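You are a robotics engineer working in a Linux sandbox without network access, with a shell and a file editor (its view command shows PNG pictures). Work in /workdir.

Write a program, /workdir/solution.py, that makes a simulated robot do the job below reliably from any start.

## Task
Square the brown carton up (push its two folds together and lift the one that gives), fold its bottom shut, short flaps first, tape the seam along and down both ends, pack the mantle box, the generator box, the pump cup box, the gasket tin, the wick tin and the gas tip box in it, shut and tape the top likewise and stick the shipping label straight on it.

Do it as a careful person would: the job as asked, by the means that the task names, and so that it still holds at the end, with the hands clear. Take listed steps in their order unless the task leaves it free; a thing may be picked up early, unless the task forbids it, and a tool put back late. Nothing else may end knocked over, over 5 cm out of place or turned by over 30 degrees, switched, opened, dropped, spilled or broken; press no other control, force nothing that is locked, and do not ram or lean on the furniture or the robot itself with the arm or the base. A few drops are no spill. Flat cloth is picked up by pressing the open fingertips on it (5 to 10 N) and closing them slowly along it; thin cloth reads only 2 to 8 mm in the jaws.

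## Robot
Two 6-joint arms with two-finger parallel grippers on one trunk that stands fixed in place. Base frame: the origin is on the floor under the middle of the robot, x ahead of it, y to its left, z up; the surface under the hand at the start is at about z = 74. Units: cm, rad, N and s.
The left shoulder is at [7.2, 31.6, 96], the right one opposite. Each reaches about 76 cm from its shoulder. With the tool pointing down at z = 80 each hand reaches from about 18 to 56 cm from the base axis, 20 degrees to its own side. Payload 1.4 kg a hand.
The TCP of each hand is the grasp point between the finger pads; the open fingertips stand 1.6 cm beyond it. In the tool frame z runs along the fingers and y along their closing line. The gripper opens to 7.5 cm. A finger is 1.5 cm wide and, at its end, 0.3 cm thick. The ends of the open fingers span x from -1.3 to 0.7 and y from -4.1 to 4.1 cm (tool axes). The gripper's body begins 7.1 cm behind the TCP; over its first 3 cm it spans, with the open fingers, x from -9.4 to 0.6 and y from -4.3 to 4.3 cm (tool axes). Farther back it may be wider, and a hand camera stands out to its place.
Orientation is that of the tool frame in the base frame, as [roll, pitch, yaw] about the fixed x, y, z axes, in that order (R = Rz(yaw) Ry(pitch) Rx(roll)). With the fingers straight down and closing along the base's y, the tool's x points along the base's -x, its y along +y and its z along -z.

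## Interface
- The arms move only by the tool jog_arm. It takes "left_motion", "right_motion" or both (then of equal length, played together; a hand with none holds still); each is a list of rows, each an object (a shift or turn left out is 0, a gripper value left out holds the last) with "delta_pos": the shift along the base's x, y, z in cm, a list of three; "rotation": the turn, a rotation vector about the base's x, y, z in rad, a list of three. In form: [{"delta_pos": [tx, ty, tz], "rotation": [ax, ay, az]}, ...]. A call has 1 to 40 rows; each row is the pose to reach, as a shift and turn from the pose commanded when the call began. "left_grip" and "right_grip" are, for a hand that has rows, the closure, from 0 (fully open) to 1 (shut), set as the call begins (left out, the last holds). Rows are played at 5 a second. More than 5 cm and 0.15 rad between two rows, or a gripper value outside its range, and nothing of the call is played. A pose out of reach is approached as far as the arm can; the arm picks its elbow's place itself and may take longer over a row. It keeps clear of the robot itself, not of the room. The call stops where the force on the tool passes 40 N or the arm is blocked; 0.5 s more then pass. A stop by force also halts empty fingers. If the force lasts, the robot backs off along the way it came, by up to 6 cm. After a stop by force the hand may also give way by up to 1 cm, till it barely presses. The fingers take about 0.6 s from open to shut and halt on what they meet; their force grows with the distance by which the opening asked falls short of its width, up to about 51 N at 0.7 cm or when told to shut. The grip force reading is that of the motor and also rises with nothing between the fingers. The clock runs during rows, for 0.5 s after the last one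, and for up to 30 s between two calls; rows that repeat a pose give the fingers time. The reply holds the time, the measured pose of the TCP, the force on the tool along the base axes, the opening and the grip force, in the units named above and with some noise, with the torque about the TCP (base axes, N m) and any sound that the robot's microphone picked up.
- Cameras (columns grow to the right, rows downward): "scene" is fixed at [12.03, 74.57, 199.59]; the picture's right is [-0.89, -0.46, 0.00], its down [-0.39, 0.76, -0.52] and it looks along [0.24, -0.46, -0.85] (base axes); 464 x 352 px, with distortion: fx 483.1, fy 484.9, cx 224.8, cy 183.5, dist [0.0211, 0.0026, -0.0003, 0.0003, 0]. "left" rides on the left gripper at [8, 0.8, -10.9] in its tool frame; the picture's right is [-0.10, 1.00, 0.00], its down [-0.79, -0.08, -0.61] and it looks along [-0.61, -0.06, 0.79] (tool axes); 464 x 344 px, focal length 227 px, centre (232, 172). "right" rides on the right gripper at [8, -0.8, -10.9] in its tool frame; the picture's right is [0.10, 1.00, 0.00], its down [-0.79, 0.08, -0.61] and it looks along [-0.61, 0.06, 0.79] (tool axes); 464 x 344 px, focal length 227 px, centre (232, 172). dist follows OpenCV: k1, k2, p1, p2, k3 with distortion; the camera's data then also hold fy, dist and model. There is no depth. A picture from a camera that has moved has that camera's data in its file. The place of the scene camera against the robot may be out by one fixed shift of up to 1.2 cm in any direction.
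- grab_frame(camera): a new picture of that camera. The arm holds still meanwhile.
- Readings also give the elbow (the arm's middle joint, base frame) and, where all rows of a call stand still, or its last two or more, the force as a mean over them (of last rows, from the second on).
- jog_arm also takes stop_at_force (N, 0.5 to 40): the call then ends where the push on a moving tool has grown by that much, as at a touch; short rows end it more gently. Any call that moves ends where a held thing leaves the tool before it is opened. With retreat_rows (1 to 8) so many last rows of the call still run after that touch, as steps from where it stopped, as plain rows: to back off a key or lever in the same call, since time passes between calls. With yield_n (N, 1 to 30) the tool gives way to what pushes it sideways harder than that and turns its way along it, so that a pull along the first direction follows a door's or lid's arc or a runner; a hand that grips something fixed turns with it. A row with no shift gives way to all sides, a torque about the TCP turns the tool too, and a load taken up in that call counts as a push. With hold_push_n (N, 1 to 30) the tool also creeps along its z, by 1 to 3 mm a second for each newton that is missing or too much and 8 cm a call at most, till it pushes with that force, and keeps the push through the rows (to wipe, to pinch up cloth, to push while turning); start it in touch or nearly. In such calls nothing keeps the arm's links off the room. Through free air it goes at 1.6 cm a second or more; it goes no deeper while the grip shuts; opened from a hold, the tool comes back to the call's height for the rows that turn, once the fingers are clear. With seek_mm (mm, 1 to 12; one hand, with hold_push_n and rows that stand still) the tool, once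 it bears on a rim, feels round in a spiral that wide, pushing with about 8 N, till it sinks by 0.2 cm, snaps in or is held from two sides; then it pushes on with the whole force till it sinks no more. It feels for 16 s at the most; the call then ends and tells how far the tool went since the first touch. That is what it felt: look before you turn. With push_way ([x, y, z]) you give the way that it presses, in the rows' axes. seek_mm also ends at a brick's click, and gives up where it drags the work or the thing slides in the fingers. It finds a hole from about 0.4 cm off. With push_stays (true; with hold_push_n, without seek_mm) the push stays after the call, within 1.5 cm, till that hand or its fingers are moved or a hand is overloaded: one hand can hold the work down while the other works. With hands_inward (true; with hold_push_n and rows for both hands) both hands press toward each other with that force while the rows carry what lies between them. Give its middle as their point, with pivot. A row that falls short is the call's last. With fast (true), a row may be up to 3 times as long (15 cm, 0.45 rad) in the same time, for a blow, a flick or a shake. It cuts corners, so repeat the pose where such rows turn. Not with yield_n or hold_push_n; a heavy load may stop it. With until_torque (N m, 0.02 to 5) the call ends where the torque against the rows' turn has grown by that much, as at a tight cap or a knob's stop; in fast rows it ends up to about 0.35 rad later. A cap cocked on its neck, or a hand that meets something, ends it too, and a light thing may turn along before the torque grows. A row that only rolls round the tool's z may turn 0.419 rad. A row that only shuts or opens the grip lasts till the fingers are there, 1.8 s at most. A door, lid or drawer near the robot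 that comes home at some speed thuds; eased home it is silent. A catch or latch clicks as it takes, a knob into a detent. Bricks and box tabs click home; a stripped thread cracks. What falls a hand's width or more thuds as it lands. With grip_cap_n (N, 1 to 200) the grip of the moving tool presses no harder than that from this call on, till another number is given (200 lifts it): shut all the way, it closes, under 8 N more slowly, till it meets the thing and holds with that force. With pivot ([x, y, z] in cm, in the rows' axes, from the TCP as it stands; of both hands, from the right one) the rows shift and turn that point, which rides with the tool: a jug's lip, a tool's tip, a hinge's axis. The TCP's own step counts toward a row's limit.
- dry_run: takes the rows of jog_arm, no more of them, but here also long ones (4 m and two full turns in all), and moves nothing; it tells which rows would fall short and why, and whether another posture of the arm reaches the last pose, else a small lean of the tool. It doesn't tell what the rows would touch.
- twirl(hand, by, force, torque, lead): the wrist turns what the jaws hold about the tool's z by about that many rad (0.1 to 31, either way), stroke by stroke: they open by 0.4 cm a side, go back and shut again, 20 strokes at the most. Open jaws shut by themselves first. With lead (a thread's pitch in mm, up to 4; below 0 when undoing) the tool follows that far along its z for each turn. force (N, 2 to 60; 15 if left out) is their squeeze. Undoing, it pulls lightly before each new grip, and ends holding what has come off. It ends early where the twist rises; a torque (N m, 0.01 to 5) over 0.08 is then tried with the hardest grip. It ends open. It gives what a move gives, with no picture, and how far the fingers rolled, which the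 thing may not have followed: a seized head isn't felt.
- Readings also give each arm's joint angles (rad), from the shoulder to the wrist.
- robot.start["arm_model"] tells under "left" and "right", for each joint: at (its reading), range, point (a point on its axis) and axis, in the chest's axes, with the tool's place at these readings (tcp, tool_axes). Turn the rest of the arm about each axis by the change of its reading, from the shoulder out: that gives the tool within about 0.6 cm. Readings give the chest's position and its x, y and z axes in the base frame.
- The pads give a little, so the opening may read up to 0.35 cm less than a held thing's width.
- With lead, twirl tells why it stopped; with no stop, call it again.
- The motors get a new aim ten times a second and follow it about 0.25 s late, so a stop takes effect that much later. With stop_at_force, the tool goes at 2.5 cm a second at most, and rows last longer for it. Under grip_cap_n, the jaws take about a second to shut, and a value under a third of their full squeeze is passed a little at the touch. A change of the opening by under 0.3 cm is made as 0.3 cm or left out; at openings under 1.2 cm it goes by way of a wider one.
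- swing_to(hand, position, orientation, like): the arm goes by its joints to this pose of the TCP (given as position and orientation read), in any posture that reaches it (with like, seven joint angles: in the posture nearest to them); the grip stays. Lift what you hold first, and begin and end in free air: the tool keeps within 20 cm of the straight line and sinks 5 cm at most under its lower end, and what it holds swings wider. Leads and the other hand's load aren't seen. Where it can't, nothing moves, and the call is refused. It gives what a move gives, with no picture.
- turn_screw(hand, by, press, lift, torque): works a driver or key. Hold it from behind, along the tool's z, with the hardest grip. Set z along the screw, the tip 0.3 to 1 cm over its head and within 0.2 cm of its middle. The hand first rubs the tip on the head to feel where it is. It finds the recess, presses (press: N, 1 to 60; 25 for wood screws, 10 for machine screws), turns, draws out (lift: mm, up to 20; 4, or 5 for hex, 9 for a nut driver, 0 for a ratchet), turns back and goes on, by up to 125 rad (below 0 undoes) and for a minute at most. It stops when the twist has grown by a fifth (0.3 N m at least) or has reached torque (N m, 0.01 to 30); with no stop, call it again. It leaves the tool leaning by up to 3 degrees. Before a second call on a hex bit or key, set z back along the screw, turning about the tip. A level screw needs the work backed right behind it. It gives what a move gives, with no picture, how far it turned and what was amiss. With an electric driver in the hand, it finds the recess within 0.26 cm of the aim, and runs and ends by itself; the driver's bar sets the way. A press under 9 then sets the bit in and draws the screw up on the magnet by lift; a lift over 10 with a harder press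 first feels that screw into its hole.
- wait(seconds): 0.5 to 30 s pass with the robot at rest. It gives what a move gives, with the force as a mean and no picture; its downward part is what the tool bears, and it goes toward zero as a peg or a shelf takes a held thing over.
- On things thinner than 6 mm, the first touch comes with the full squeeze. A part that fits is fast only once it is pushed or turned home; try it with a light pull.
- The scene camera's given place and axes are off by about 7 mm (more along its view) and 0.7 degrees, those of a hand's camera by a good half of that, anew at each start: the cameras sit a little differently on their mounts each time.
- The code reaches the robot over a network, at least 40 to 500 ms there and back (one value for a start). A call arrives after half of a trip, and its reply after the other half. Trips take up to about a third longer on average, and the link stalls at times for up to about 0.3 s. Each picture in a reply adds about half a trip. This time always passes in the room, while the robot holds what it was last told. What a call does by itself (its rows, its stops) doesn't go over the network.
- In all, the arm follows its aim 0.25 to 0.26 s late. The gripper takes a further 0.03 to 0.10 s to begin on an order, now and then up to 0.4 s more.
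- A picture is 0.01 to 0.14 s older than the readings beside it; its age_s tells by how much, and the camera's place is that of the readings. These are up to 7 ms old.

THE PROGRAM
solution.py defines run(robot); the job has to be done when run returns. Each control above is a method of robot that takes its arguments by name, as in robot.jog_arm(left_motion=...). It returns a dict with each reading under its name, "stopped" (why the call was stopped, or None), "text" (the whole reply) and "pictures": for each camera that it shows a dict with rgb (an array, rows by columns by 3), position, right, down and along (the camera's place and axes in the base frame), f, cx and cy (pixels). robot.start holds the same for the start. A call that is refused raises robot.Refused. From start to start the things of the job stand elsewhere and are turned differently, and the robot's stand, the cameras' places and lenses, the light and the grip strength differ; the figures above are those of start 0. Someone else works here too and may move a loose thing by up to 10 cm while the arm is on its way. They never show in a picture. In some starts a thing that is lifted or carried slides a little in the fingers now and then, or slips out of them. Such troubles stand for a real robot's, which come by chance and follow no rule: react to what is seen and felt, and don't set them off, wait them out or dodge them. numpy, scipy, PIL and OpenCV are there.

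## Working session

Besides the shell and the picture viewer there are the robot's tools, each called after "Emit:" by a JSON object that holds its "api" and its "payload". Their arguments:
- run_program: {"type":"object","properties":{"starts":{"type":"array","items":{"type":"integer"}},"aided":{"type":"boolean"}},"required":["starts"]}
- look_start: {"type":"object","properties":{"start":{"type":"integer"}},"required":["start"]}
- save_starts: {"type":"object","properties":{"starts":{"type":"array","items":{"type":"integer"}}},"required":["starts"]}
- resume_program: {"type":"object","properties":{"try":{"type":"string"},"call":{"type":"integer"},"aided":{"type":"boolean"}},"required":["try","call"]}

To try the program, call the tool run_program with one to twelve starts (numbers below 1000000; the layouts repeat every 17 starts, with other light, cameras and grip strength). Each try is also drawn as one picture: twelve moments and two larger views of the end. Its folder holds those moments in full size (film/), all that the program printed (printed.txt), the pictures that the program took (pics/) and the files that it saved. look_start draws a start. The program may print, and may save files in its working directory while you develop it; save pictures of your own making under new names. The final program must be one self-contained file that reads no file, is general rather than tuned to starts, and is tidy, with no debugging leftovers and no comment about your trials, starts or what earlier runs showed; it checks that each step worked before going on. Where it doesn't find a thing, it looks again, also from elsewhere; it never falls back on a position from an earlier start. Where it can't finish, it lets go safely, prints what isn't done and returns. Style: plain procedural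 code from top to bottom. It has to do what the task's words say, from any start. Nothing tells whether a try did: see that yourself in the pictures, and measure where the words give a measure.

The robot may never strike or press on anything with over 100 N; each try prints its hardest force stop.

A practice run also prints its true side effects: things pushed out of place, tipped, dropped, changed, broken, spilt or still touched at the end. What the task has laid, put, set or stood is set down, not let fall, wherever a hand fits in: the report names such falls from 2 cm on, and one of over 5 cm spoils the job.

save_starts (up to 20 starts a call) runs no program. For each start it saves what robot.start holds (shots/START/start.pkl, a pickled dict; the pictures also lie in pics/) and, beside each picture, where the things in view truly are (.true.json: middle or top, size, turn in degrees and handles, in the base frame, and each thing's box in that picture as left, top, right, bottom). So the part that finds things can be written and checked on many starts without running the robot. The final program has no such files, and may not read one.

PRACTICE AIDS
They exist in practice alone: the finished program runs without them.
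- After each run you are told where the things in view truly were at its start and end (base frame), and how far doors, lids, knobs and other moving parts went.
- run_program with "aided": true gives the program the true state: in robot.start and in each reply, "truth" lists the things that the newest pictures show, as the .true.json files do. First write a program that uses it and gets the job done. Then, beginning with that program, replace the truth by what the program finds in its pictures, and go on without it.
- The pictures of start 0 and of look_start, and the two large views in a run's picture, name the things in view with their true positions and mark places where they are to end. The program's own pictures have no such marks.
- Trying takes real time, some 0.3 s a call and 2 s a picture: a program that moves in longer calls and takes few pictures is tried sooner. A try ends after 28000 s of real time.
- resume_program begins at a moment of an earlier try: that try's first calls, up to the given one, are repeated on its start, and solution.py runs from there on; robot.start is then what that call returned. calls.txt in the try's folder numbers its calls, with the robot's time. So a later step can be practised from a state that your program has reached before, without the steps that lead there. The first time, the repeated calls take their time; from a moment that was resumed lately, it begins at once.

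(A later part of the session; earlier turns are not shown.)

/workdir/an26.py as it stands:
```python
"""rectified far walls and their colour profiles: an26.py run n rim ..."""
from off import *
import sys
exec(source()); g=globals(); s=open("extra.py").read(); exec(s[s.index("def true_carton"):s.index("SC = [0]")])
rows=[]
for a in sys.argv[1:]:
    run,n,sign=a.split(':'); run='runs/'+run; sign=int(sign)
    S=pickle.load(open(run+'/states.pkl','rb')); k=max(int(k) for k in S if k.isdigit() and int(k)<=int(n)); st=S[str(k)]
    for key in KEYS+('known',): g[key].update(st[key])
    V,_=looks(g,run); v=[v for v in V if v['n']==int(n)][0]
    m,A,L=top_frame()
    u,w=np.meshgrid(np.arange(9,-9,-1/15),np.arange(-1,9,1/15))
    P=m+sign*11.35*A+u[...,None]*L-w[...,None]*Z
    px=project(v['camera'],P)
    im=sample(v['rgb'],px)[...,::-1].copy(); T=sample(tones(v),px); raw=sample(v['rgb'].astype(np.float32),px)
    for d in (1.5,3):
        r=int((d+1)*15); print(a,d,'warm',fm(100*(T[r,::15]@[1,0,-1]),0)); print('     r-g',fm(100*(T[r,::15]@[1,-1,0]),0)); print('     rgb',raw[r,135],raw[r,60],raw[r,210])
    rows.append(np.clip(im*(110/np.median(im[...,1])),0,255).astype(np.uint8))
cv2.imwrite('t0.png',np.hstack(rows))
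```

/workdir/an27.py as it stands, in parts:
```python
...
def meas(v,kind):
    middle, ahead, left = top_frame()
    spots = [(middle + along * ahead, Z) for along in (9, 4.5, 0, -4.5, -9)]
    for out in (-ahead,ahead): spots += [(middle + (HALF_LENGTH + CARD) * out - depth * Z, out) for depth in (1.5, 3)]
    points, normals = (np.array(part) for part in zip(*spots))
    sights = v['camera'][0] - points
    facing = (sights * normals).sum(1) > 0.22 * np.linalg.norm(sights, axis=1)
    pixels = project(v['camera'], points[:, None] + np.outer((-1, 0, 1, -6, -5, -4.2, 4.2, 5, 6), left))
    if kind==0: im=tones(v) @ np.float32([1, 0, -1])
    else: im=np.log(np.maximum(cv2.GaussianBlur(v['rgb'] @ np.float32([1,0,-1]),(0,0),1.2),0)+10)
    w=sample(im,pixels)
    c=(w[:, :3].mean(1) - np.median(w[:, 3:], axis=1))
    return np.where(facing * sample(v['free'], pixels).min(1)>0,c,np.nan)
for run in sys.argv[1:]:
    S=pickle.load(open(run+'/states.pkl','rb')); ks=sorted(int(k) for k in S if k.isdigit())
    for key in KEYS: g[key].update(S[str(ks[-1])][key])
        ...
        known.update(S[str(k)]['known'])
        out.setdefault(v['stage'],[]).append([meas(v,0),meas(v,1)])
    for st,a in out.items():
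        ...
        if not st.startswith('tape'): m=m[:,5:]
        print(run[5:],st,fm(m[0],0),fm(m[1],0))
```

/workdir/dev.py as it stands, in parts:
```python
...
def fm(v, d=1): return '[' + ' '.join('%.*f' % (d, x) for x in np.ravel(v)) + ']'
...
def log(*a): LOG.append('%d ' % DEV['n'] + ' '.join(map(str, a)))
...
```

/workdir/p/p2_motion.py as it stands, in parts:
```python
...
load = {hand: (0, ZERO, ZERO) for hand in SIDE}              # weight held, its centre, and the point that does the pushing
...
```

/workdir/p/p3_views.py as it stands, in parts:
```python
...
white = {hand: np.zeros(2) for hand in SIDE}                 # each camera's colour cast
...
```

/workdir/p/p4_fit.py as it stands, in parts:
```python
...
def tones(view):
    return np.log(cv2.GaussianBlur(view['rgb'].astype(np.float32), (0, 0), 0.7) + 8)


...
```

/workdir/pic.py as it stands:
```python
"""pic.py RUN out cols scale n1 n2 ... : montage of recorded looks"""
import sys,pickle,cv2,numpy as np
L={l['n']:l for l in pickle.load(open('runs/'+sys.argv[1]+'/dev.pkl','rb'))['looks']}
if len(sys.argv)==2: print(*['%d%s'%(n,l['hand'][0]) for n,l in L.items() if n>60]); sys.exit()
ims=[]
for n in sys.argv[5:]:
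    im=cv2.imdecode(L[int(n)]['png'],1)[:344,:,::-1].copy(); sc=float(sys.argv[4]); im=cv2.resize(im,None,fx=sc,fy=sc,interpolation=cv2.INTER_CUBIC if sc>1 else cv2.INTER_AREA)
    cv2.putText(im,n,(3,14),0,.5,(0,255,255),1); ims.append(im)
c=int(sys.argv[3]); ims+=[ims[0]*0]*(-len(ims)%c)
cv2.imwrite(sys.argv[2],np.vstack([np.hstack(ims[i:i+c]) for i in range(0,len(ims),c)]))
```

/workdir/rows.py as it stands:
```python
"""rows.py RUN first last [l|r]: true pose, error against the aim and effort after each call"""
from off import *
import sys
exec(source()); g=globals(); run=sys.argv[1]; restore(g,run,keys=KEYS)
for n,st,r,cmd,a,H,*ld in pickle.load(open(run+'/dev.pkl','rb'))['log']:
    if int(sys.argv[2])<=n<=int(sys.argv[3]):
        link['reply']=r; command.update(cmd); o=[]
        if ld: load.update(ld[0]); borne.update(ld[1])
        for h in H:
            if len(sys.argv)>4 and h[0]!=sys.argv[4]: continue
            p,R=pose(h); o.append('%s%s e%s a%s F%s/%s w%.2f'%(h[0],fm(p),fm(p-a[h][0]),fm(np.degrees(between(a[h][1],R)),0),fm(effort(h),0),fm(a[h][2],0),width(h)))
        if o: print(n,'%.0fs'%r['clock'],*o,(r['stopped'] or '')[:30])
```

```bash
cd /workdir; cp v/extra_base.py extra.py; cat > an29.py <<'E'
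import pickle,glob,re,numpy as np,sys
for run in sorted(glob.glob('runs/1[2-9][0-9]_start*')):
    try: L=pickle.load(open(run+'/dev.pkl','rb'))['log']
    except Exception: continue
    if int(run[5:8])<int(sys.argv[1]): continue
    out=[]
    for i,l in enumerate(L):
        r=l[2]
        if r['stopped'] and 'left the tool' in r['stopped'] and not l[1].startswith('fold'):
            h='left' if 'left hand' in r['stopped'] else 'right'
            j=i-1
            while j>0 and L[j-1][2][h+'_gripper_force']>5 and L[j-1][2][h+'_gripper_width']>0.1: j-=1
            p0=np.array(L[j][2][h+'_position']); p=np.array(r[h+'_position'])
            out.append('%d %s %s w%.1f row%s d%s dt%.0f %s'%(l[0],l[1],h[0],L[i-1][2][h+'_gripper_width'],re.search(r'row (\d+)',r['stopped'])[1],np.round(p-p0).astype(int),r['clock']-L[j][2]['clock'],'thud'*('thud' in r['text'])))
    st=[l[1] for l in L]
    print(run[5:],st[0][:8] if st else '',st[-1][:10] if st else '',' | '.join(out))
E
python3 an29.py 125
```

```text
125_start1 survey pack 
125_start12 survey pack 
125_start4 survey pack 
126_start4 fold_fla stick_labe 
127_start0 survey stick_labe 
127_start10 survey lay_tape 
127_start2 survey stick_labe 268 pack l w4.1 row7 d[-3  0  8] dt2 
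127_start3 survey stick_labe 
127_start5 survey stick_labe 
127_start6 survey fold_flaps 
127_start8 survey lay_tape2 
127_start9 survey turn_up 
128_start6 fold_fla fold_flaps 
129_start9 lay_tape lay_tape 
130_start8 scan scan 
131_start8 scan scan 
132_start1 survey end 
132_start3 survey end 
132_start6 survey end 
132_start8 survey end 
133_start6 take_lab take_label 
134_start6 take_lab take_label 
135_start6 tape_sea tape_seam2 
136_start1 survey end 277 pack l w4.2 row6 d[-3  1  6] dt3 
136_start10 survey end 
136_start11 survey end 
136_start3 survey end 
136_start7 survey end 275 pack l w2.5 row7 d[-1  0  8] dt2 
136_start9 survey end 
137_start3 pack pack 
138_start11 survey end 
138_start12 survey end 
138_start13 survey end 
138_start14 survey end 
138_start15 survey end 
138_start16 survey end 
139_start14 tape_sea tape_seam 
140_start11 survey end 
140_start12 survey end 
140_start13 survey end 727 tape_seam2 r w2.2 row36 d[ 4 23 30] dt22 thud
140_start14 survey end 
140_start15 survey end 
140_start16 survey end 468 tape_seam2 r w2.2 row15 d[ 4  8 23] dt18 
141_start16 tape_sea tape_seam2 482 tape_seam2 r w2.4 row1 d[-3  0 21] dt22 
```

```bash
cd /workdir; grep -E '^[0-9]+ tape' runs/140_start1[136]/log.txt; python3 pic.py 140_start16 t1.png 3 0.9 199 270 197; python3 - <<'E'
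import re
for s in (13,):
    print([l.split()[0] for l in open('/workdir/runs/140_start%d/log.txt'%s) if ' tape [' in l])
E
python3 an26.py 140_start16:199:1 140_start16:270:1 | grep -v r-g; python3 - <<'E'
import cv2,numpy as np
a=cv2.imread('/workdir/t1.png'); b=cv2.imread('/workdir/t0.png'); c=np.zeros((b.shape[0],a.shape[1],3),np.uint8); c[:,:b.shape[1]]=b; cv2.imwrite('/workdir/t0.png',np.vstack([a,c]))
E
```

```text
runs/140_start11/log.txt:199 tape [64 52 51 51 53 45 44 28 28]
runs/140_start11/log.txt:533 tape [68 53 50 49 51 42 39 22 21]
runs/140_start13/log.txt:199 tape [72 59 58 57 60 51 49 11 19]
runs/140_start13/log.txt:264 tape [77 59 58 57 59 49 47 19 19]
runs/140_start13/log.txt:538 tape [60 59 55 55 57 46 43 19 14]
runs/140_start13/log.txt:601 tape [60 60 56 54 56 43 43 23 14]
runs/140_start13/log.txt:664 tape [60 59 56 54 56 41 43 19 7]
runs/140_start16/log.txt:199 tape [62 60 58 56 60 43 41 15 13]
runs/140_start16/log.txt:270 tape [61 59 57 56 59 45 44 15 15]
['199', '264', '538', '601', '664']
140_start16:199:1 1.5 warm [55 56 52 64 55 56 60 59 61 63 61 61 57 61 61 60 58 35]
     rgb [75.19 55.22 35.9 ] [58.8  47.27 30.27] [56.5  43.69 27.47]
140_start16:199:1 3 warm [55 55 53 63 60 61 60 61 62 66 62 61 57 58 61 61 61 81]
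     rgb [76.62 56.25 35.62] [65.44 52.47 32.47] [60.96 48.15 29.96]
140_start16:270:1 1.5 warm [55 55 52 63 60 59 61 60 64 62 58 56 52 56 58 59 62 85]
     rgb [73.95 54.88 35.95] [53.25 41.3  25.25] [56.13 44.41 28.18]
140_start16:270:1 3 warm [55 54 52 55 59 62 60 61 64 67 64 60 57 59 61 61 57 25]
     rgb [73.31 53.31 33.62] [60.84 48.14 29.84] [57.29 44.45 27.45]
```

View /workdir/t0.png

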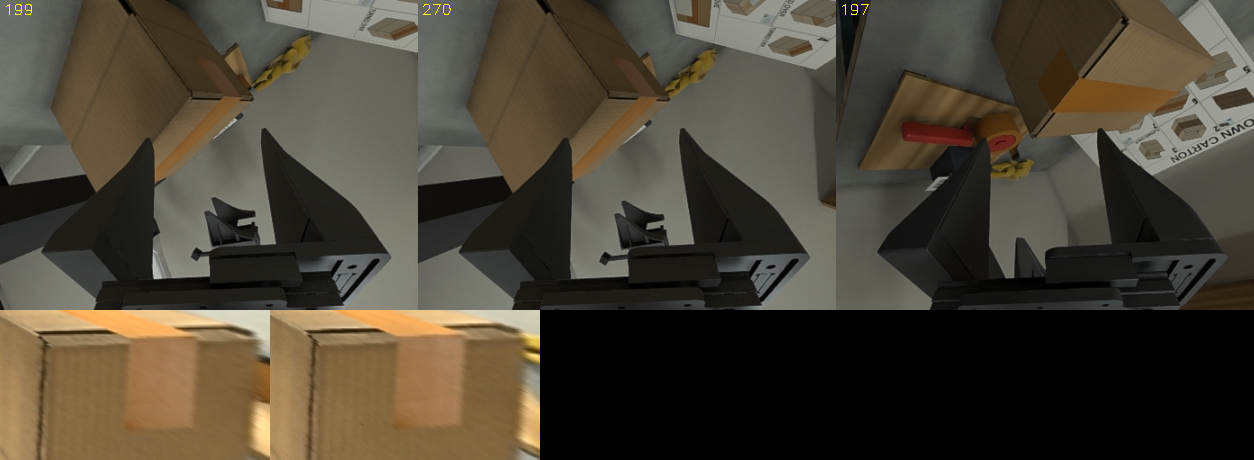

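```bash
cd /workdir; python3 - <<'E'
s=open('an27.py').read()
s=s.replace("if kind==0: im=tones(v) @ np.float32([1, 0, -1])","if kind==0: im=np.log(np.maximum(cv2.GaussianBlur(v['rgb'] @ np.float32([math.exp(-white[v['hand']][0]),-1,0]),(0,0),1.2),0)+6)")
s=s.replace("        print(run[5:],st,fm(m[0],0),fm(m[1],0))","        print(run[5:],st,fm(m[0],0)) if st.startswith('tape') else none.extend(m[0][~np.isnan(m[0])])\nprint('none',fm(sorted(none),0))").replace("for run in sys.argv[1:]:","none=[]\nfor run in sys.argv[1:]:")
s=s.replace("out.setdefault(v['stage'],[]).append([meas(v,0),meas(v,1)])","out.setdefault(v['stage'],[]).append([meas(v,0),meas(v,1)]); far=meas(v,0)[7:]\n        if not np.isnan(far).all(): print('   far',v['n'],fm(100*far,0),end='')")
open('an27.py','w').write(s)
E
python3 an27.py runs/139_start14 runs/136_start11 runs/136_start3 runs/140_start*
```

```text
   far 222 [42 41]   far 294 [37 40]139_start14 tape_seam [80 66 66 66 68 58 56 42 41]
136_start11 tape_seam [79 66 67 64 66 2 2 nan nan]
136_start11 tape_seam2 [74 66 63 64 64 50 47 nan nan]
136_start3 tape_seam [77 68 68 68 68 53 51 nan nan]
   far 199 [39 39]   far 533 [33 33]140_start11 tape_seam [92 66 66 65 65 54 54 39 39]
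140_start11 tape_seam2 [97 69 64 62 61 50 49 33 33]
   far 199 [36 38]   far 424 [45 38]140_start12 tape_seam [89 64 63 64 64 53 52 36 38]
140_start12 tape_seam2 [65 64 63 61 63 53 51 45 38]
   far 199 [17 25]   far 264 [30 30]   far 538 [28 23]   far 601 [30 24]   far 664 [26 14]140_start13 tape_seam [88 65 65 66 68 60 60 30 30]
140_start13 tape_seam2 [66 66 65 65 66 55 54 30 24]
   far 196 [33 34]   far 414 [35 31]140_start14 tape_seam [78 64 65 67 68 58 55 33 34]
140_start14 tape_seam2 [80 66 64 63 64 52 54 35 31]
   far 199 [37 40]   far 437 [38 36]140_start15 tape_seam [81 66 68 68 67 57 53 37 40]
140_start15 tape_seam2 [69 69 66 64 63 52 49 38 36]
   far 199 [24 23]   far 270 [23 24]140_start16 tape_seam [69 70 64 63 63 53 49 24 24]
140_start16 tape_seam2 [35 40 43 48 23 nan nan nan nan]
none [-1 -1 -0 0 1 1 2 2 2 2 3 3 4 4 4 5 5 6 6 7 10]
```

```bash
cd /workdir; for r in runs/13[6-9]_* runs/140_*; do echo -n "$(grep -c 'gun \[12.7 -5.2 5.0\]rip' $r/log.txt)/$(grep -c 'gun \[12.7 -5.2' $r/log.txt) "; done; echo; python3 pic.py 140_start16 t1.png 3 1 453 492 496; python3 pic.py 140_start13 | tr ' ' '\n' | tail -22 | tr '\n' ' '; python3 pic.py 140_start13 t2.png 3 1 731 793 797;  python3 - <<'E'
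import cv2,numpy as np
a=cv2.imread('/workdir/t1.png'); b=cv2.imread('/workdir/t2.png'); cv2.imwrite('/workdir/t0.png',np.vstack([a,b]))
E
```

```text
0/0 0/0 0/0 0/0 0/0 0/0 0/0 1/1 1/1 2/2 2/2 1/1 2/2 2/2 2/2 2/2 4/6 2/2 2/2 2/3 
700r 710l 711r 713r 715r 720r 728r 731s 732r 746l 747r 757l 758r 768l 769r 779l 780r 790l 791r 793r 795r 797r 
```

View /workdir/t0.png

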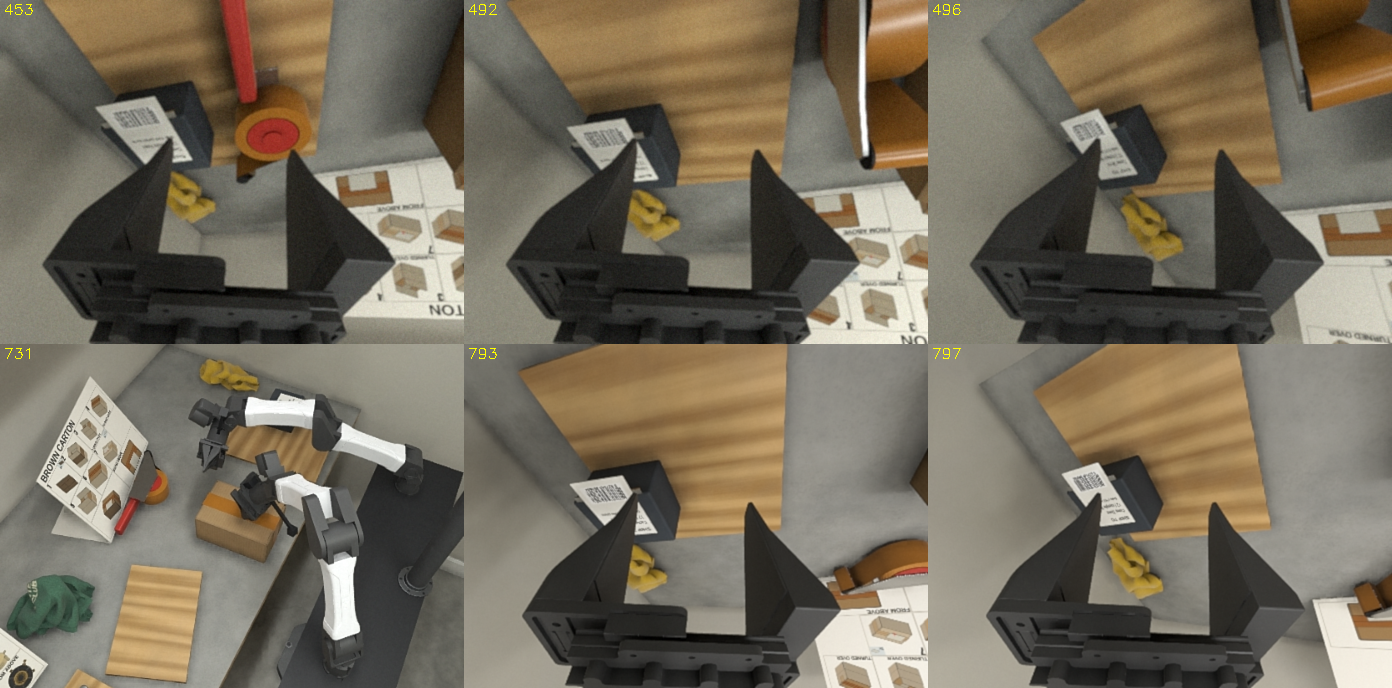

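```bash
cd /workdir; ./lc.sh 140_start11 fold_flaps2 '^(carton|>|!|held)'; ./lc.sh 140_start13 fold_flaps2 '^(carton|>|!|held|tape)' | cut -c1-1900; grep -E 'gun \[12.7|heard' runs/140_start13/log.txt | cut -c1-150 | head -14
```

```text
== 11 >leadleft:2 317:(41.5 -5.1 6 0)1 0 1 0 >fold_far 324:(41.7 -4.6 8 0)66 0 1 0 >fold1 331:(41.5 -4.7 8 0)66 45 1 0 >crease1 347:(41.6 -4.4 9 0)66 90 1 0 >crease0 363:(41.8 -4.6 11 0)80 89 1 0 >leadright:3 372:(41.3 -5.5 10 0)80 89 1 -0 >fold2 379:(43.5 -8.5 11 0)80 89 5 1 >crease0 395:(44.0 -8.3 12 0)82 89 5 1 >crease1 411:(43.8 -8.3 12 0)82 91 5 1 >leadright:3 420:(41.9 -6.4 9 0)82 91 5 0 >fold2 427:(44.1 -9.2 7 0)82 91 8 1 >crease0 443:(44.9 -9.1 7 0)82 91 7 1 >crease1 459:(44.8 -8.9 8 0)82 93 7 1 >leadright:3 468:(42.2 -6.3 9 0)82 93 7 1 >fold2 475:(44.0 -8.1 10 1)86 93 44 1 >fold3 482:(44.5 -6.8 10 1)87 93 44 47 held 0.60 529:(46.0 -7.2 12 1)90 93 90 90 566:(45.9 -7.4 11 1)90 93 90 90
== 13 >leadleft:2 372:(42.5 -4.1 6 -0)1 1 1 1 >fold_far 379:(43.1 -4.2 5 -0)67 1 1 1 >fold1 386:(43.0 -4.2 5 -0)67 48 1 1 >crease1 392:! stopped in row 2 (right hand): the held thing left the tool; the commanded pose is now the measured one 402:(42.9 -4.1 5 -0)67 89 1 1 >crease0 418:(43.9 -4.2 7 -0)76 89 1 1 >leadright:3 427:(42.8 -6.1 9 -0)76 89 1 -0 >fold2 434:(45.4 -8.9 9 -0)76 88 1 2 >crease0 450:(46.2 -8.9 12 -0)84 88 1 1 >crease1 466:(45.8 -8.9 12 -0)84 93 1 1 >leadright:3 475:(43.6 -6.9 9 -0)84 93 1 1 >fold2 482:(44.9 -8.2 9 -0)87 92 46 1 >fold3 489:(45.4 -6.7 9 -0)87 92 46 47 held 0.50 512:!  heard: snap, rip, rip 534:(46.6 -6.8 11 -0)nan 92 90 90 tape [60 59 55 55 57 46 43 19 14] 541:[46.1 -6.2] [11 -0 90 90 73 72] 0.26 true [46.6 -6.8] [11 -0 91 92 90 90] z79.2 >draw held 0.42 552:[46.2 -5.0] [9 0 90 90 73 72] 0.25 true [46.4 -5.6] [10 -0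 nan 92 90 90] z79.2 held 0.45 597:(47.8 -5.2 11 -0)nan 92 90 90 tape [60 60 56 54 56 43 43 23 14] 604:[47.3 -4.8] [10 -0 90 90 72 73] 0.29 true [47.8 -5.2] [11 -0 nan 92 90 90] z79.2 >draw held 0.33 615:[46.0 -3.8] [9 0 90 90 73 72] 0.26 true [46.1 -4.3] [9 -0 nan 92 90 90] z79.2 held 0.45 660:(47.8 -3.7 11 -0)nan 92 90 90 tape [60 59 56 54 56 41 43 19 7] 667:[47.5 -3.3] [11 -1 90 90 71 72] 0.29 true [47.8 -3.7] [11 -0 nan 92 90 90] z79.2 >draw held 0.45 678:[46.2 -2.9] [10 -0 90 90 70 75] 0.27 true [46.3 -3.0] [9 -0 nan 92 90 90] z79.2 >draw held 0.46 689:[46.1 -1.5] [7 -0 90 90 71 74] 0.25 true [46.1 -1.7] [6 -0 nan 92 90 90] z79.2 >draw held 0.42 700:[46.0 -1.8] [7 -0 90 90 71 74] 0.27 true [46.1 -2.0] [6 -0 nan 92 90 90] z79.2 >draw held 0.47 711:[46.1 -0.5] [5 1 90 90 72 73] 0.25 true [46.1 -0.7] [4 -0 nan 92 90 90] z79.2 held 0.42 727:! stopped in row 36 (right hand): the held thing left the tool; the commanded pose is now the measured one heard: thud 747:[46.0 -0.4] [5 -0 90 90 74 70] 0.26 true [46.2 -0.9] [5 -0 90 9
170 gun [12.7 -5.2 5.0]rip est [13.1 0.4 -4.7] 6 true [12.6 0.3 -4.3] 7 side 1 skew 2/0 F [-6 -0 -1] [39.8 -7.0] [11 0 90 90 90 90]
171 heard rip
182 heard rip rip
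183 heard rip snap
235 gun [12.7 -5.2 5.0]rip est [13.3 0.2 -4.6] 7 true [12.8 0.2 -4.4] 8 side 2 skew -2/-3 F [-6 -1 -0] [40.2 -5.9] [13 0 90 90 90 90]
236 heard rip rip
247 heard rip rip
248 heard rip rip snap
511 gun [12.7 -5.2 5.0]snap rip est [13.3 0.6 -6.0] 6 true [13.1 0.5 -5.4] 8 side 1 skew -1/-3 F [-9 -2 -0] [45.4 -6.9] [10 -0 90 92 90 90]
512 !  heard: snap, rip, rip
512 heard snap rip rip
523 heard rip rip
524 heard rip rip snap
572 gun [12.7 -5.2 5.0]rip est [13.3 0.4 -5.4] 6 true [12.9 0.8 -4.8] 7 side 1 skew -5/-4 F [-7 -1 -1] [46.4 -5.3] [9 -0 90 92 90 90]
```

```bash
cd /workdir; grep -h 'items' runs/140_start*/log.txt | cut -c1-220; cat an22.py; python3 an22.py runs/140_start1[1-6] ; for r in runs/127_start[0258] runs/132_start? runs/136_start* runs/140_start*; do echo -n "${r:5} "; ./lc.sh ${r:5} fold_flaps2 '^(carton|> (crease|fold_flap))' | grep -oE '>(crease0|fold2) [0-9]+:(\([^)]*\)[0-9]+ [0-9]+ [0-9-]+|\[)' | sed -E 's/[0-9]+:\([^)]*\)//' | tr '\n' ' '; echo; done
```

```text
308 items  man[-1.7 2.2 76.1]4 gen[-2.4 -2.7 75.8]4 pum[-0.6 -2.6 78.3]4 gas[4.5 2.1 75.9]0 wic[0.2 2.7 79.1]4 gas[4.7 -4.1 76.5]90
298 items  man[-2.7 2.3 76.2]5 gen[-2.5 -2.4 75.8]4 pum[-1.7 -2.7 78.4]4 gas[5.1 2.4 75.9]0 wic[-0.4 2.7 79.1]5 gas[5.9 -2.3 76.0]0
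363 items  man[-2.3 2.5 76.1]5 gen[-2.5 -2.5 75.8]4 pum[-0.7 -2.7 78.3]4 gas[5.3 2.1 75.9]0 wic[0.2 2.7 79.0]5 gas[5.4 -2.4 76.9]46
295 items  man[-1.8 2.1 76.1]4 gen[-2.5 -2.6 75.8]4 pum[-0.8 -2.7 78.3]4 gas[4.3 2.0 75.9]0 wic[0.0 2.6 79.1]4 gas[5.8 -2.6 76.0]0
308 items  man[-2.0 1.9 76.1]4 gen[-2.1 -2.9 75.8]4 pum[-0.9 -2.7 78.4]4 gas[4.6 2.6 75.9]0 wic[-0.1 2.8 79.1]4 gas[5.4 -2.6 76.0]0
373 items  man[-1.8 2.2 76.1]4 gen[-2.5 -2.7 75.9]4 pum[-1.0 -2.6 78.4]4 gas[4.9 3.0 75.9]0 wic[-0.1 2.7 79.1]4 gas[5.6 -2.4 76.0]0
from off import *
import sys
exec(source()); g=globals()
for run in sys.argv[1:]:
    D=pickle.load(open(run+'/dev.pkl','rb')); print(run); P={}; k=0; L=[l for l in D['looks'] if l['stage']=='pack']
    for a,b in zip(L,L[1:]):
        if b['n']!=a['n']+1: continue
        T=dict(a['truth'],**b['truth']); o=T.get('brown carton')
        if not o: continue
        yaw=wrapped(o['yaw'],180); m=np.array(o['centre'])-7.67*direction(yaw+90); M=np.array([direction(yaw),direction(yaw+90),Z]); m[2]=0
        print(' ',b['n'],*['%s%s%.0f/%.0f'%(n[:4],fm(M@(T[n]['centre']-m)),wrapped(T[n]['yaw']-yaw,90)*('tin' not in n),T[n]['tilt']) for n in ORDER if n in T and abs((M@(T[n]['centre']-m))[1])<9])
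runs/140_start11
  232 mant[-1.8 2.1 76.1]0/4
  246 mant[-1.8 2.3 76.1]0/4 gene[-2.5 -2.5 75.9]1/4
  259 mant[-1.7 2.3 76.1]1/4 gene[-2.3 -2.5 75.8]1/4 pump[-0.6 -2.3 78.3]1/4
  282 mant[-1.8 2.2 76.1]0/4 gene[-2.4 -2.6 75.8]0/4 pump[-0.7 -2.4 78.3]1/4 gask[4.5 2.0 75.9]0/0
  295 mant[-1.7 2.2 76.1]1/4 gene[-2.4 -2.7 75.9]0/4 pump[-0.6 -2.6 78.3]1/4 gask[4.5 2.1 75.9]0/0 wick[0.3 2.7 79.1]0/4
  308 mant[-1.7 2.2 76.1]1/4 gene[-2.4 -2.7 75.8]0/4 pump[-0.6 -2.6 78.3]1/4 gask[4.5 2.1 75.9]0/0 wick[0.3 2.7 79.1]0/4 gas [4.7 -4.1 76.5]-9/90
runs/140_start12
  232 mant[-2.6 2.2 76.2]-2/4
  246 mant[-2.7 2.5 76.2]0/5 gene[-2.5 -2.2 75.9]0/4
  259 mant[-2.7 2.5 76.2]0/5 gene[-2.5 -2.3 75.9]0/4 pump[-1.7 -2.4 78.4]1/4
  272 mant[-2.6 2.4 76.2]0/5 gene[-2.4 -2.3 75.8]0/4 pump[-1.6 -2.4 78.4]1/4 gask[5.1 2.3 75.9]-0/0
  285 mant[-2.8 2.4 76.2]-1/5 gene[-2.6 -2.4 75.8]0/4 pump[-1.8 -2.7 78.4]0/4 gask[5.0 2.3 75.9]-0/0 wick[-0.5 2.7 79.1]0/5
  298 mant[-2.8 2.4 76.2]-1/5 gene[-2.6 -2.4 75.8]0/4 pump[-1.8 -2.7 78.4]0/4 gask[4.9 2.4 75.9]-0/0 wick[-0.5 2.7 79.1]0/5 gas [5.8 -2.3 76.0]0/0
runs/140_start13
  297 mant[-2.2 2.3 76.1]2/4
  311 mant[-2.3 2.5 76.1]2/4 gene[-2.4 -2.2 75.8]2/4
  324 mant[-2.3 2.5 76.1]2/4 gene[-2.4 -2.2 75.8]2/4 pump[-0.6 -2.0 78.6]1/10
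  337 mant[-2.4 2.5 76.1]2/4 gene[-2.4 -2.3 75.8]1/4 pump[-0.8 -2.0 78.3]1/4 gask[5.1 2.0 75.9]0/0
  350 mant[-2.4 2.5 76.1]2/5 gene[-2.5 -2.5 75.9]2/4 pump[-0.7 -2.7 78.3]1/4 gask[5.0 2.1 75.9]0/0 wick[0.2 2.7 79.0]0/5
  363 mant[-2.4 2.5 76.1]2/5 gene[-2.5 -2.5 75.8]2/4 pump[-0.7 -2.7 78.3]1/4 gask[5.2 2.1 75.9]0/0 wick[0.2 2.7 79.0]0/5 gas [5.4 -2.4 76.9]-1/46
runs/140_start14
  229 mant[-1.9 2.1 76.1]-1/4
  243 mant[-2.0 2.2 76.1]-1/4 gene[-2.5 -2.5 75.8]0/4
  256 mant[-1.9 2.2 76.1]-1/4 gene[-2.5 -2.5 75.8]0/4 pump[-0.9 -2.5 78.3]-1/4
  269 mant[-1.9 2.1 76.1]0/4 gene[-2.5 -2.7 75.8]0/4 pump[-0.8 -2.7 78.3]-1/4 gask[4.6 2.1 75.9]-0/0
  282 mant[-1.9 2.1 76.1]-1/4 gene[-2.5 -2.7 75.8]0/4 pump[-0.8 -2.8 78.3]-2/4 gask[4.6 1.9 75.9]-0/0 wick[-0.1 2.5 79.1]-0/4
  295 mant[-1.9 2.1 76.1]-1/4 gene[-2.5 -2.6 75.8]0/4 pump[-0.8 -2.7 78.3]-2/4 gask[4.2 2.0 75.9]-0/0 wick[-0.1 2.6 79.1]-0/4 gas [5.7 -2.6 76.0]-1/0
runs/140_start15
  232 mant[-1.8 1.7 76.2]-3/5
  246 mant[-1.9 1.9 76.1]0/4 gene[-2.0 -2.9 75.8]0/4
  259 mant[-1.9 2.0 76.1]0/4 gene[-2.0 -2.8 75.8]0/4 pump[-0.8 -2.5 78.4]2/4
  282 mant[-1.9 2.0 76.1]0/4 gene[-2.1 -2.8 75.8]0/4 pump[-0.8 -2.6 78.4]1/4 gask[4.7 2.2 75.9]0/0
  295 mant[-1.9 1.9 76.1]0/4 gene[-2.0 -2.9 75.8]0/4 pump[-0.8 -2.7 78.4]1/4 gask[4.7 2.1 75.9]0/0 wick[-0.0 2.8 79.1]0/4
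  308 mant[-1.9 1.9 76.1]0/4 gene[-2.0 -2.9 75.8]0/4 pump[-0.8 -2.7 78.4]1/4 gask[4.7 2.6 75.9]0/0 wick[-0.0 2.8 79.1]0/4 gas [5.5 -2.6 76.0]0/0
runs/140_start16
  303 mant[-1.8 2.1 76.1]-1/4
  317 mant[-1.8 2.2 76.1]-1/4 gene[-2.6 -2.4 75.9]0/4
  334 mant[-1.9 2.2 76.1]-2/4 gene[-2.6 -2.4 75.9]-1/4 pump[-1.1 -2.3 78.4]-1/4
  347 mant[-1.9 2.2 76.1]-1/4 gene[-2.5 -2.6 75.9]0/4 pump[-1.0 -2.5 78.4]-1/4 gask[5.1 2.0 75.9]-0/0
  360 mant[-1.8 2.2 76.1]-1/4 gene[-2.4 -2.7 75.9]0/4 pump[-0.9 -2.6 78.4]1/4 gask[5.1 2.2 75.9]-0/0 wick[-0.1 2.7 79.1]-0/4
  373 mant[-1.8 2.2 76.1]-1/4 gene[-2.4 -2.7 75.9]0/4 pump[-0.9 -2.6 78.4]1/4 gask[5.0 3.0 75.9]-0/0 wick[-0.1 2.7 79.1]-0/4 gas [5.6 -2.4 76.0]0/0
127_start0 >crease0 81 90 1 >crease0 84 89 1 >fold2 87 90 47 
127_start2 >crease0 90 86 1 >fold2 90 86 47 
127_start5 >crease0 87 90 0 >fold2 87 90 47 
127_start8 >crease0 89 87 0 >fold2 89 87 48 
132_start1 
132_start3 >crease0 82 87 1 >fold2 81 89 8 
132_start6 >crease0 82 86 1 >crease0 84 86 1 >fold2 87 90 47 
132_start8 >crease0 88 86 1 >fold2 88 86 48 
136_start1 >crease0 96 86 1 >fold2 96 87 48 
136_start10 >crease0 94 88 -0 >fold2 94 88 48 
136_start11 >crease0 87 86 1 >fold2 87 86 47 
136_start3 
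136_start7 >crease0 92 86 1 >fold2 92 87 48 
136_start9 >crease0 89 86 1 >fold2 89 87 48 
140_start11 >crease0 80 89 1 >fold2 80 89 5 >crease0 82 89 5 >fold2 82 91 8 >crease0 82 91 7 >fold2 86 93 44 
140_start12 >crease0 87 89 1 >fold2 88 90 48 
140_start13 >crease0 76 89 1 >fold2 76 88 1 >crease0 84 88 1 >fold2 87 92 46 
140_start14 >crease0 86 86 1 >fold2 87 86 47 
140_start15 >crease0 88 87 1 >fold2 87 88 48 
140_start16 >crease0 86 87 1 >fold2 86 87 47 
```

```bash
cd /workdir; for r in runs/136_start* runs/140_start*; do echo -n "${r:5} "; grep -E '^[0-9]+ w[0-9]' $r/log.txt | cut -d' ' -f2- | tr '\n' '|'; echo; done; python3 rows.py runs/140_start11 297 306 l; python3 rows.py runs/140_start13 352 361 l; python3 pic.py 140_start11 t1.png 2 1.2 307 308;  python3 pic.py 140_start13 t2.png 2 1.2 362 363;  python3 - <<'E'
import cv2,numpy as np
a=cv2.imread('/workdir/t1.png'); b=cv2.imread('/workdir/t2.png'); cv2.imwrite('/workdir/t0.png',np.vstack([a[:260],b[:260]]))
E
```

```text
136_start1 w4.90 p-0|w2.74 p0|w3.93 p-0|w4.90 p28|w4.28 p0|w4.16 p36|
136_start10 w4.92 p16|w2.53 p4|w3.92 p-0|w4.88 p28|w4.12 p-0|w3.55 p28|
136_start11 w4.90 p8|w2.55 p4|w3.92 p-0|w4.90 p28|w4.13 p-0|w3.57 p28|
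136_start3 w4.90 p-0|w2.58 p-0|
136_start7 w4.88 p4|w2.54 p-0|w3.93 p-0|w4.88 p28|w4.12 p-0|w3.56 p28|
136_start9 w4.91 p4|w2.54 p-0|w3.94 p-0|w4.88 p28|w4.10 p-0|w3.55 p28|
140_start11 w4.93 p8|w2.48 p4|w3.88 p-0|w4.87 p27|w4.09 p-0|w3.53 p27|
140_start12 w5.08 p-0|w2.48 p-0|w3.89 p40|w4.85 p27|w4.07 p-0|w3.54 p27|
140_start13 w4.90 p19|w2.50 p12|w3.90 p-0|w4.88 p27|w4.08 p-0|w3.55 p27|
140_start14 w4.89 p-0|w2.52 p-0|w3.90 p19|w4.86 p27|w4.08 p-0|w3.54 p27|
140_start15 w4.88 p-0|w2.50 p12|w3.89 p-0|w4.84 p27|w4.08 p-0|w3.52 p27|
140_start16 w4.89 p-0|w2.52 p-0|w3.89 p-8|w4.89 p27|w4.09 p-0|w3.55 p30|
298 744s l[35.5 49.7 81.3] e[-0.1 -0.2 -0.0] a[-0 0 -0] F[1 0 -2]/[0 0 0] w6.19 
299 746s l[36.3 50.1 77.3] e[-0.2 -0.2 -0.2] a[-0 1 0] F[1 0 -1]/[0 0 0] w6.19 
300 750s l[36.6 50.4 77.4] e[0.1 0.1 -0.1] a[-0 -0 0] F[0 0 -0]/[0 0 0] w3.53 
301 752s l[33.7 49.2 89.1] e[-0.1 0.0 -0.0] a[-0 0 0] F[-0 -0 1]/[0 0 0] w3.53 
302 758s l[48.3 5.9 100.4] e[-0.2 -0.1 -0.1] a[-0 1 -0] F[1 0 0]/[0 0 0] w3.53 
303 766s l[49.1 4.7 78.9] e[0.0 -0.1 0.8] a[-0 -0 -0] F[2 -1 -4]/[0 0 0] w3.53 
304 768s l[49.1 4.6 79.0] e[-0.0 -0.1 0.9] a[-0 -0 -0] F[2 -1 -4]/[0 0 0] w4.55 
305 773s l[48.4 6.1 100.6] e[-0.1 0.1 0.1] a[-0 -0 0] F[-0 0 0]/[0 0 0] w4.55 
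306 776s l[35.7 20.5 105.0] e[0.1 0.0 0.1] a[0 -0 0] F[-0 -0 1]/[0 0 0] w7.49 
353 920s l[42.2 43.7 81.4] e[-0.1 0.1 0.0] a[-0 0 0] F[1 1 -2]/[0 0 0] w6.17 
354 922s l[43.1 44.1 77.4] e[-0.1 0.0 -0.1] a[-1 1 0] F[1 0 -1]/[0 0 0] w6.17 
355 925s l[43.4 44.3 77.5] e[0.2 0.2 0.0] a[-0 -0 0] F[0 0 -0]/[0 0 0] w3.55 
356 928s l[40.3 42.8 89.1] e[-0.2 -0.1 -0.1] a[-0 0 -0] F[-1 0 1]/[0 0 0] w3.55 
357 933s l[47.3 8.1 100.2] e[-0.2 0.3 -0.3] a[-0 1 0] F[-1 0 2]/[0 0 0] w3.55 
358 940s l[48.5 6.1 79.5] e[0.3 -0.4 1.4] a[-1 -1 -0] F[3 -1 -7]/[0 0 0] w3.55 
359 942s l[48.5 6.1 79.6] e[0.3 -0.4 1.5] a[-1 -1 -0] F[4 -1 -7]/[0 0 0] w4.55 
360 948s l[47.6 7.9 100.5] e[0.0 0.2 0.0] a[-0 0 -0] F[-0 0 0]/[0 0 0] w4.55 
361 951s l[35.0 22.5 105.1] e[0.1 0.1 0.1] a[0 -0 0] F[0 -0 -0]/[0 0 0] w7.50 
```

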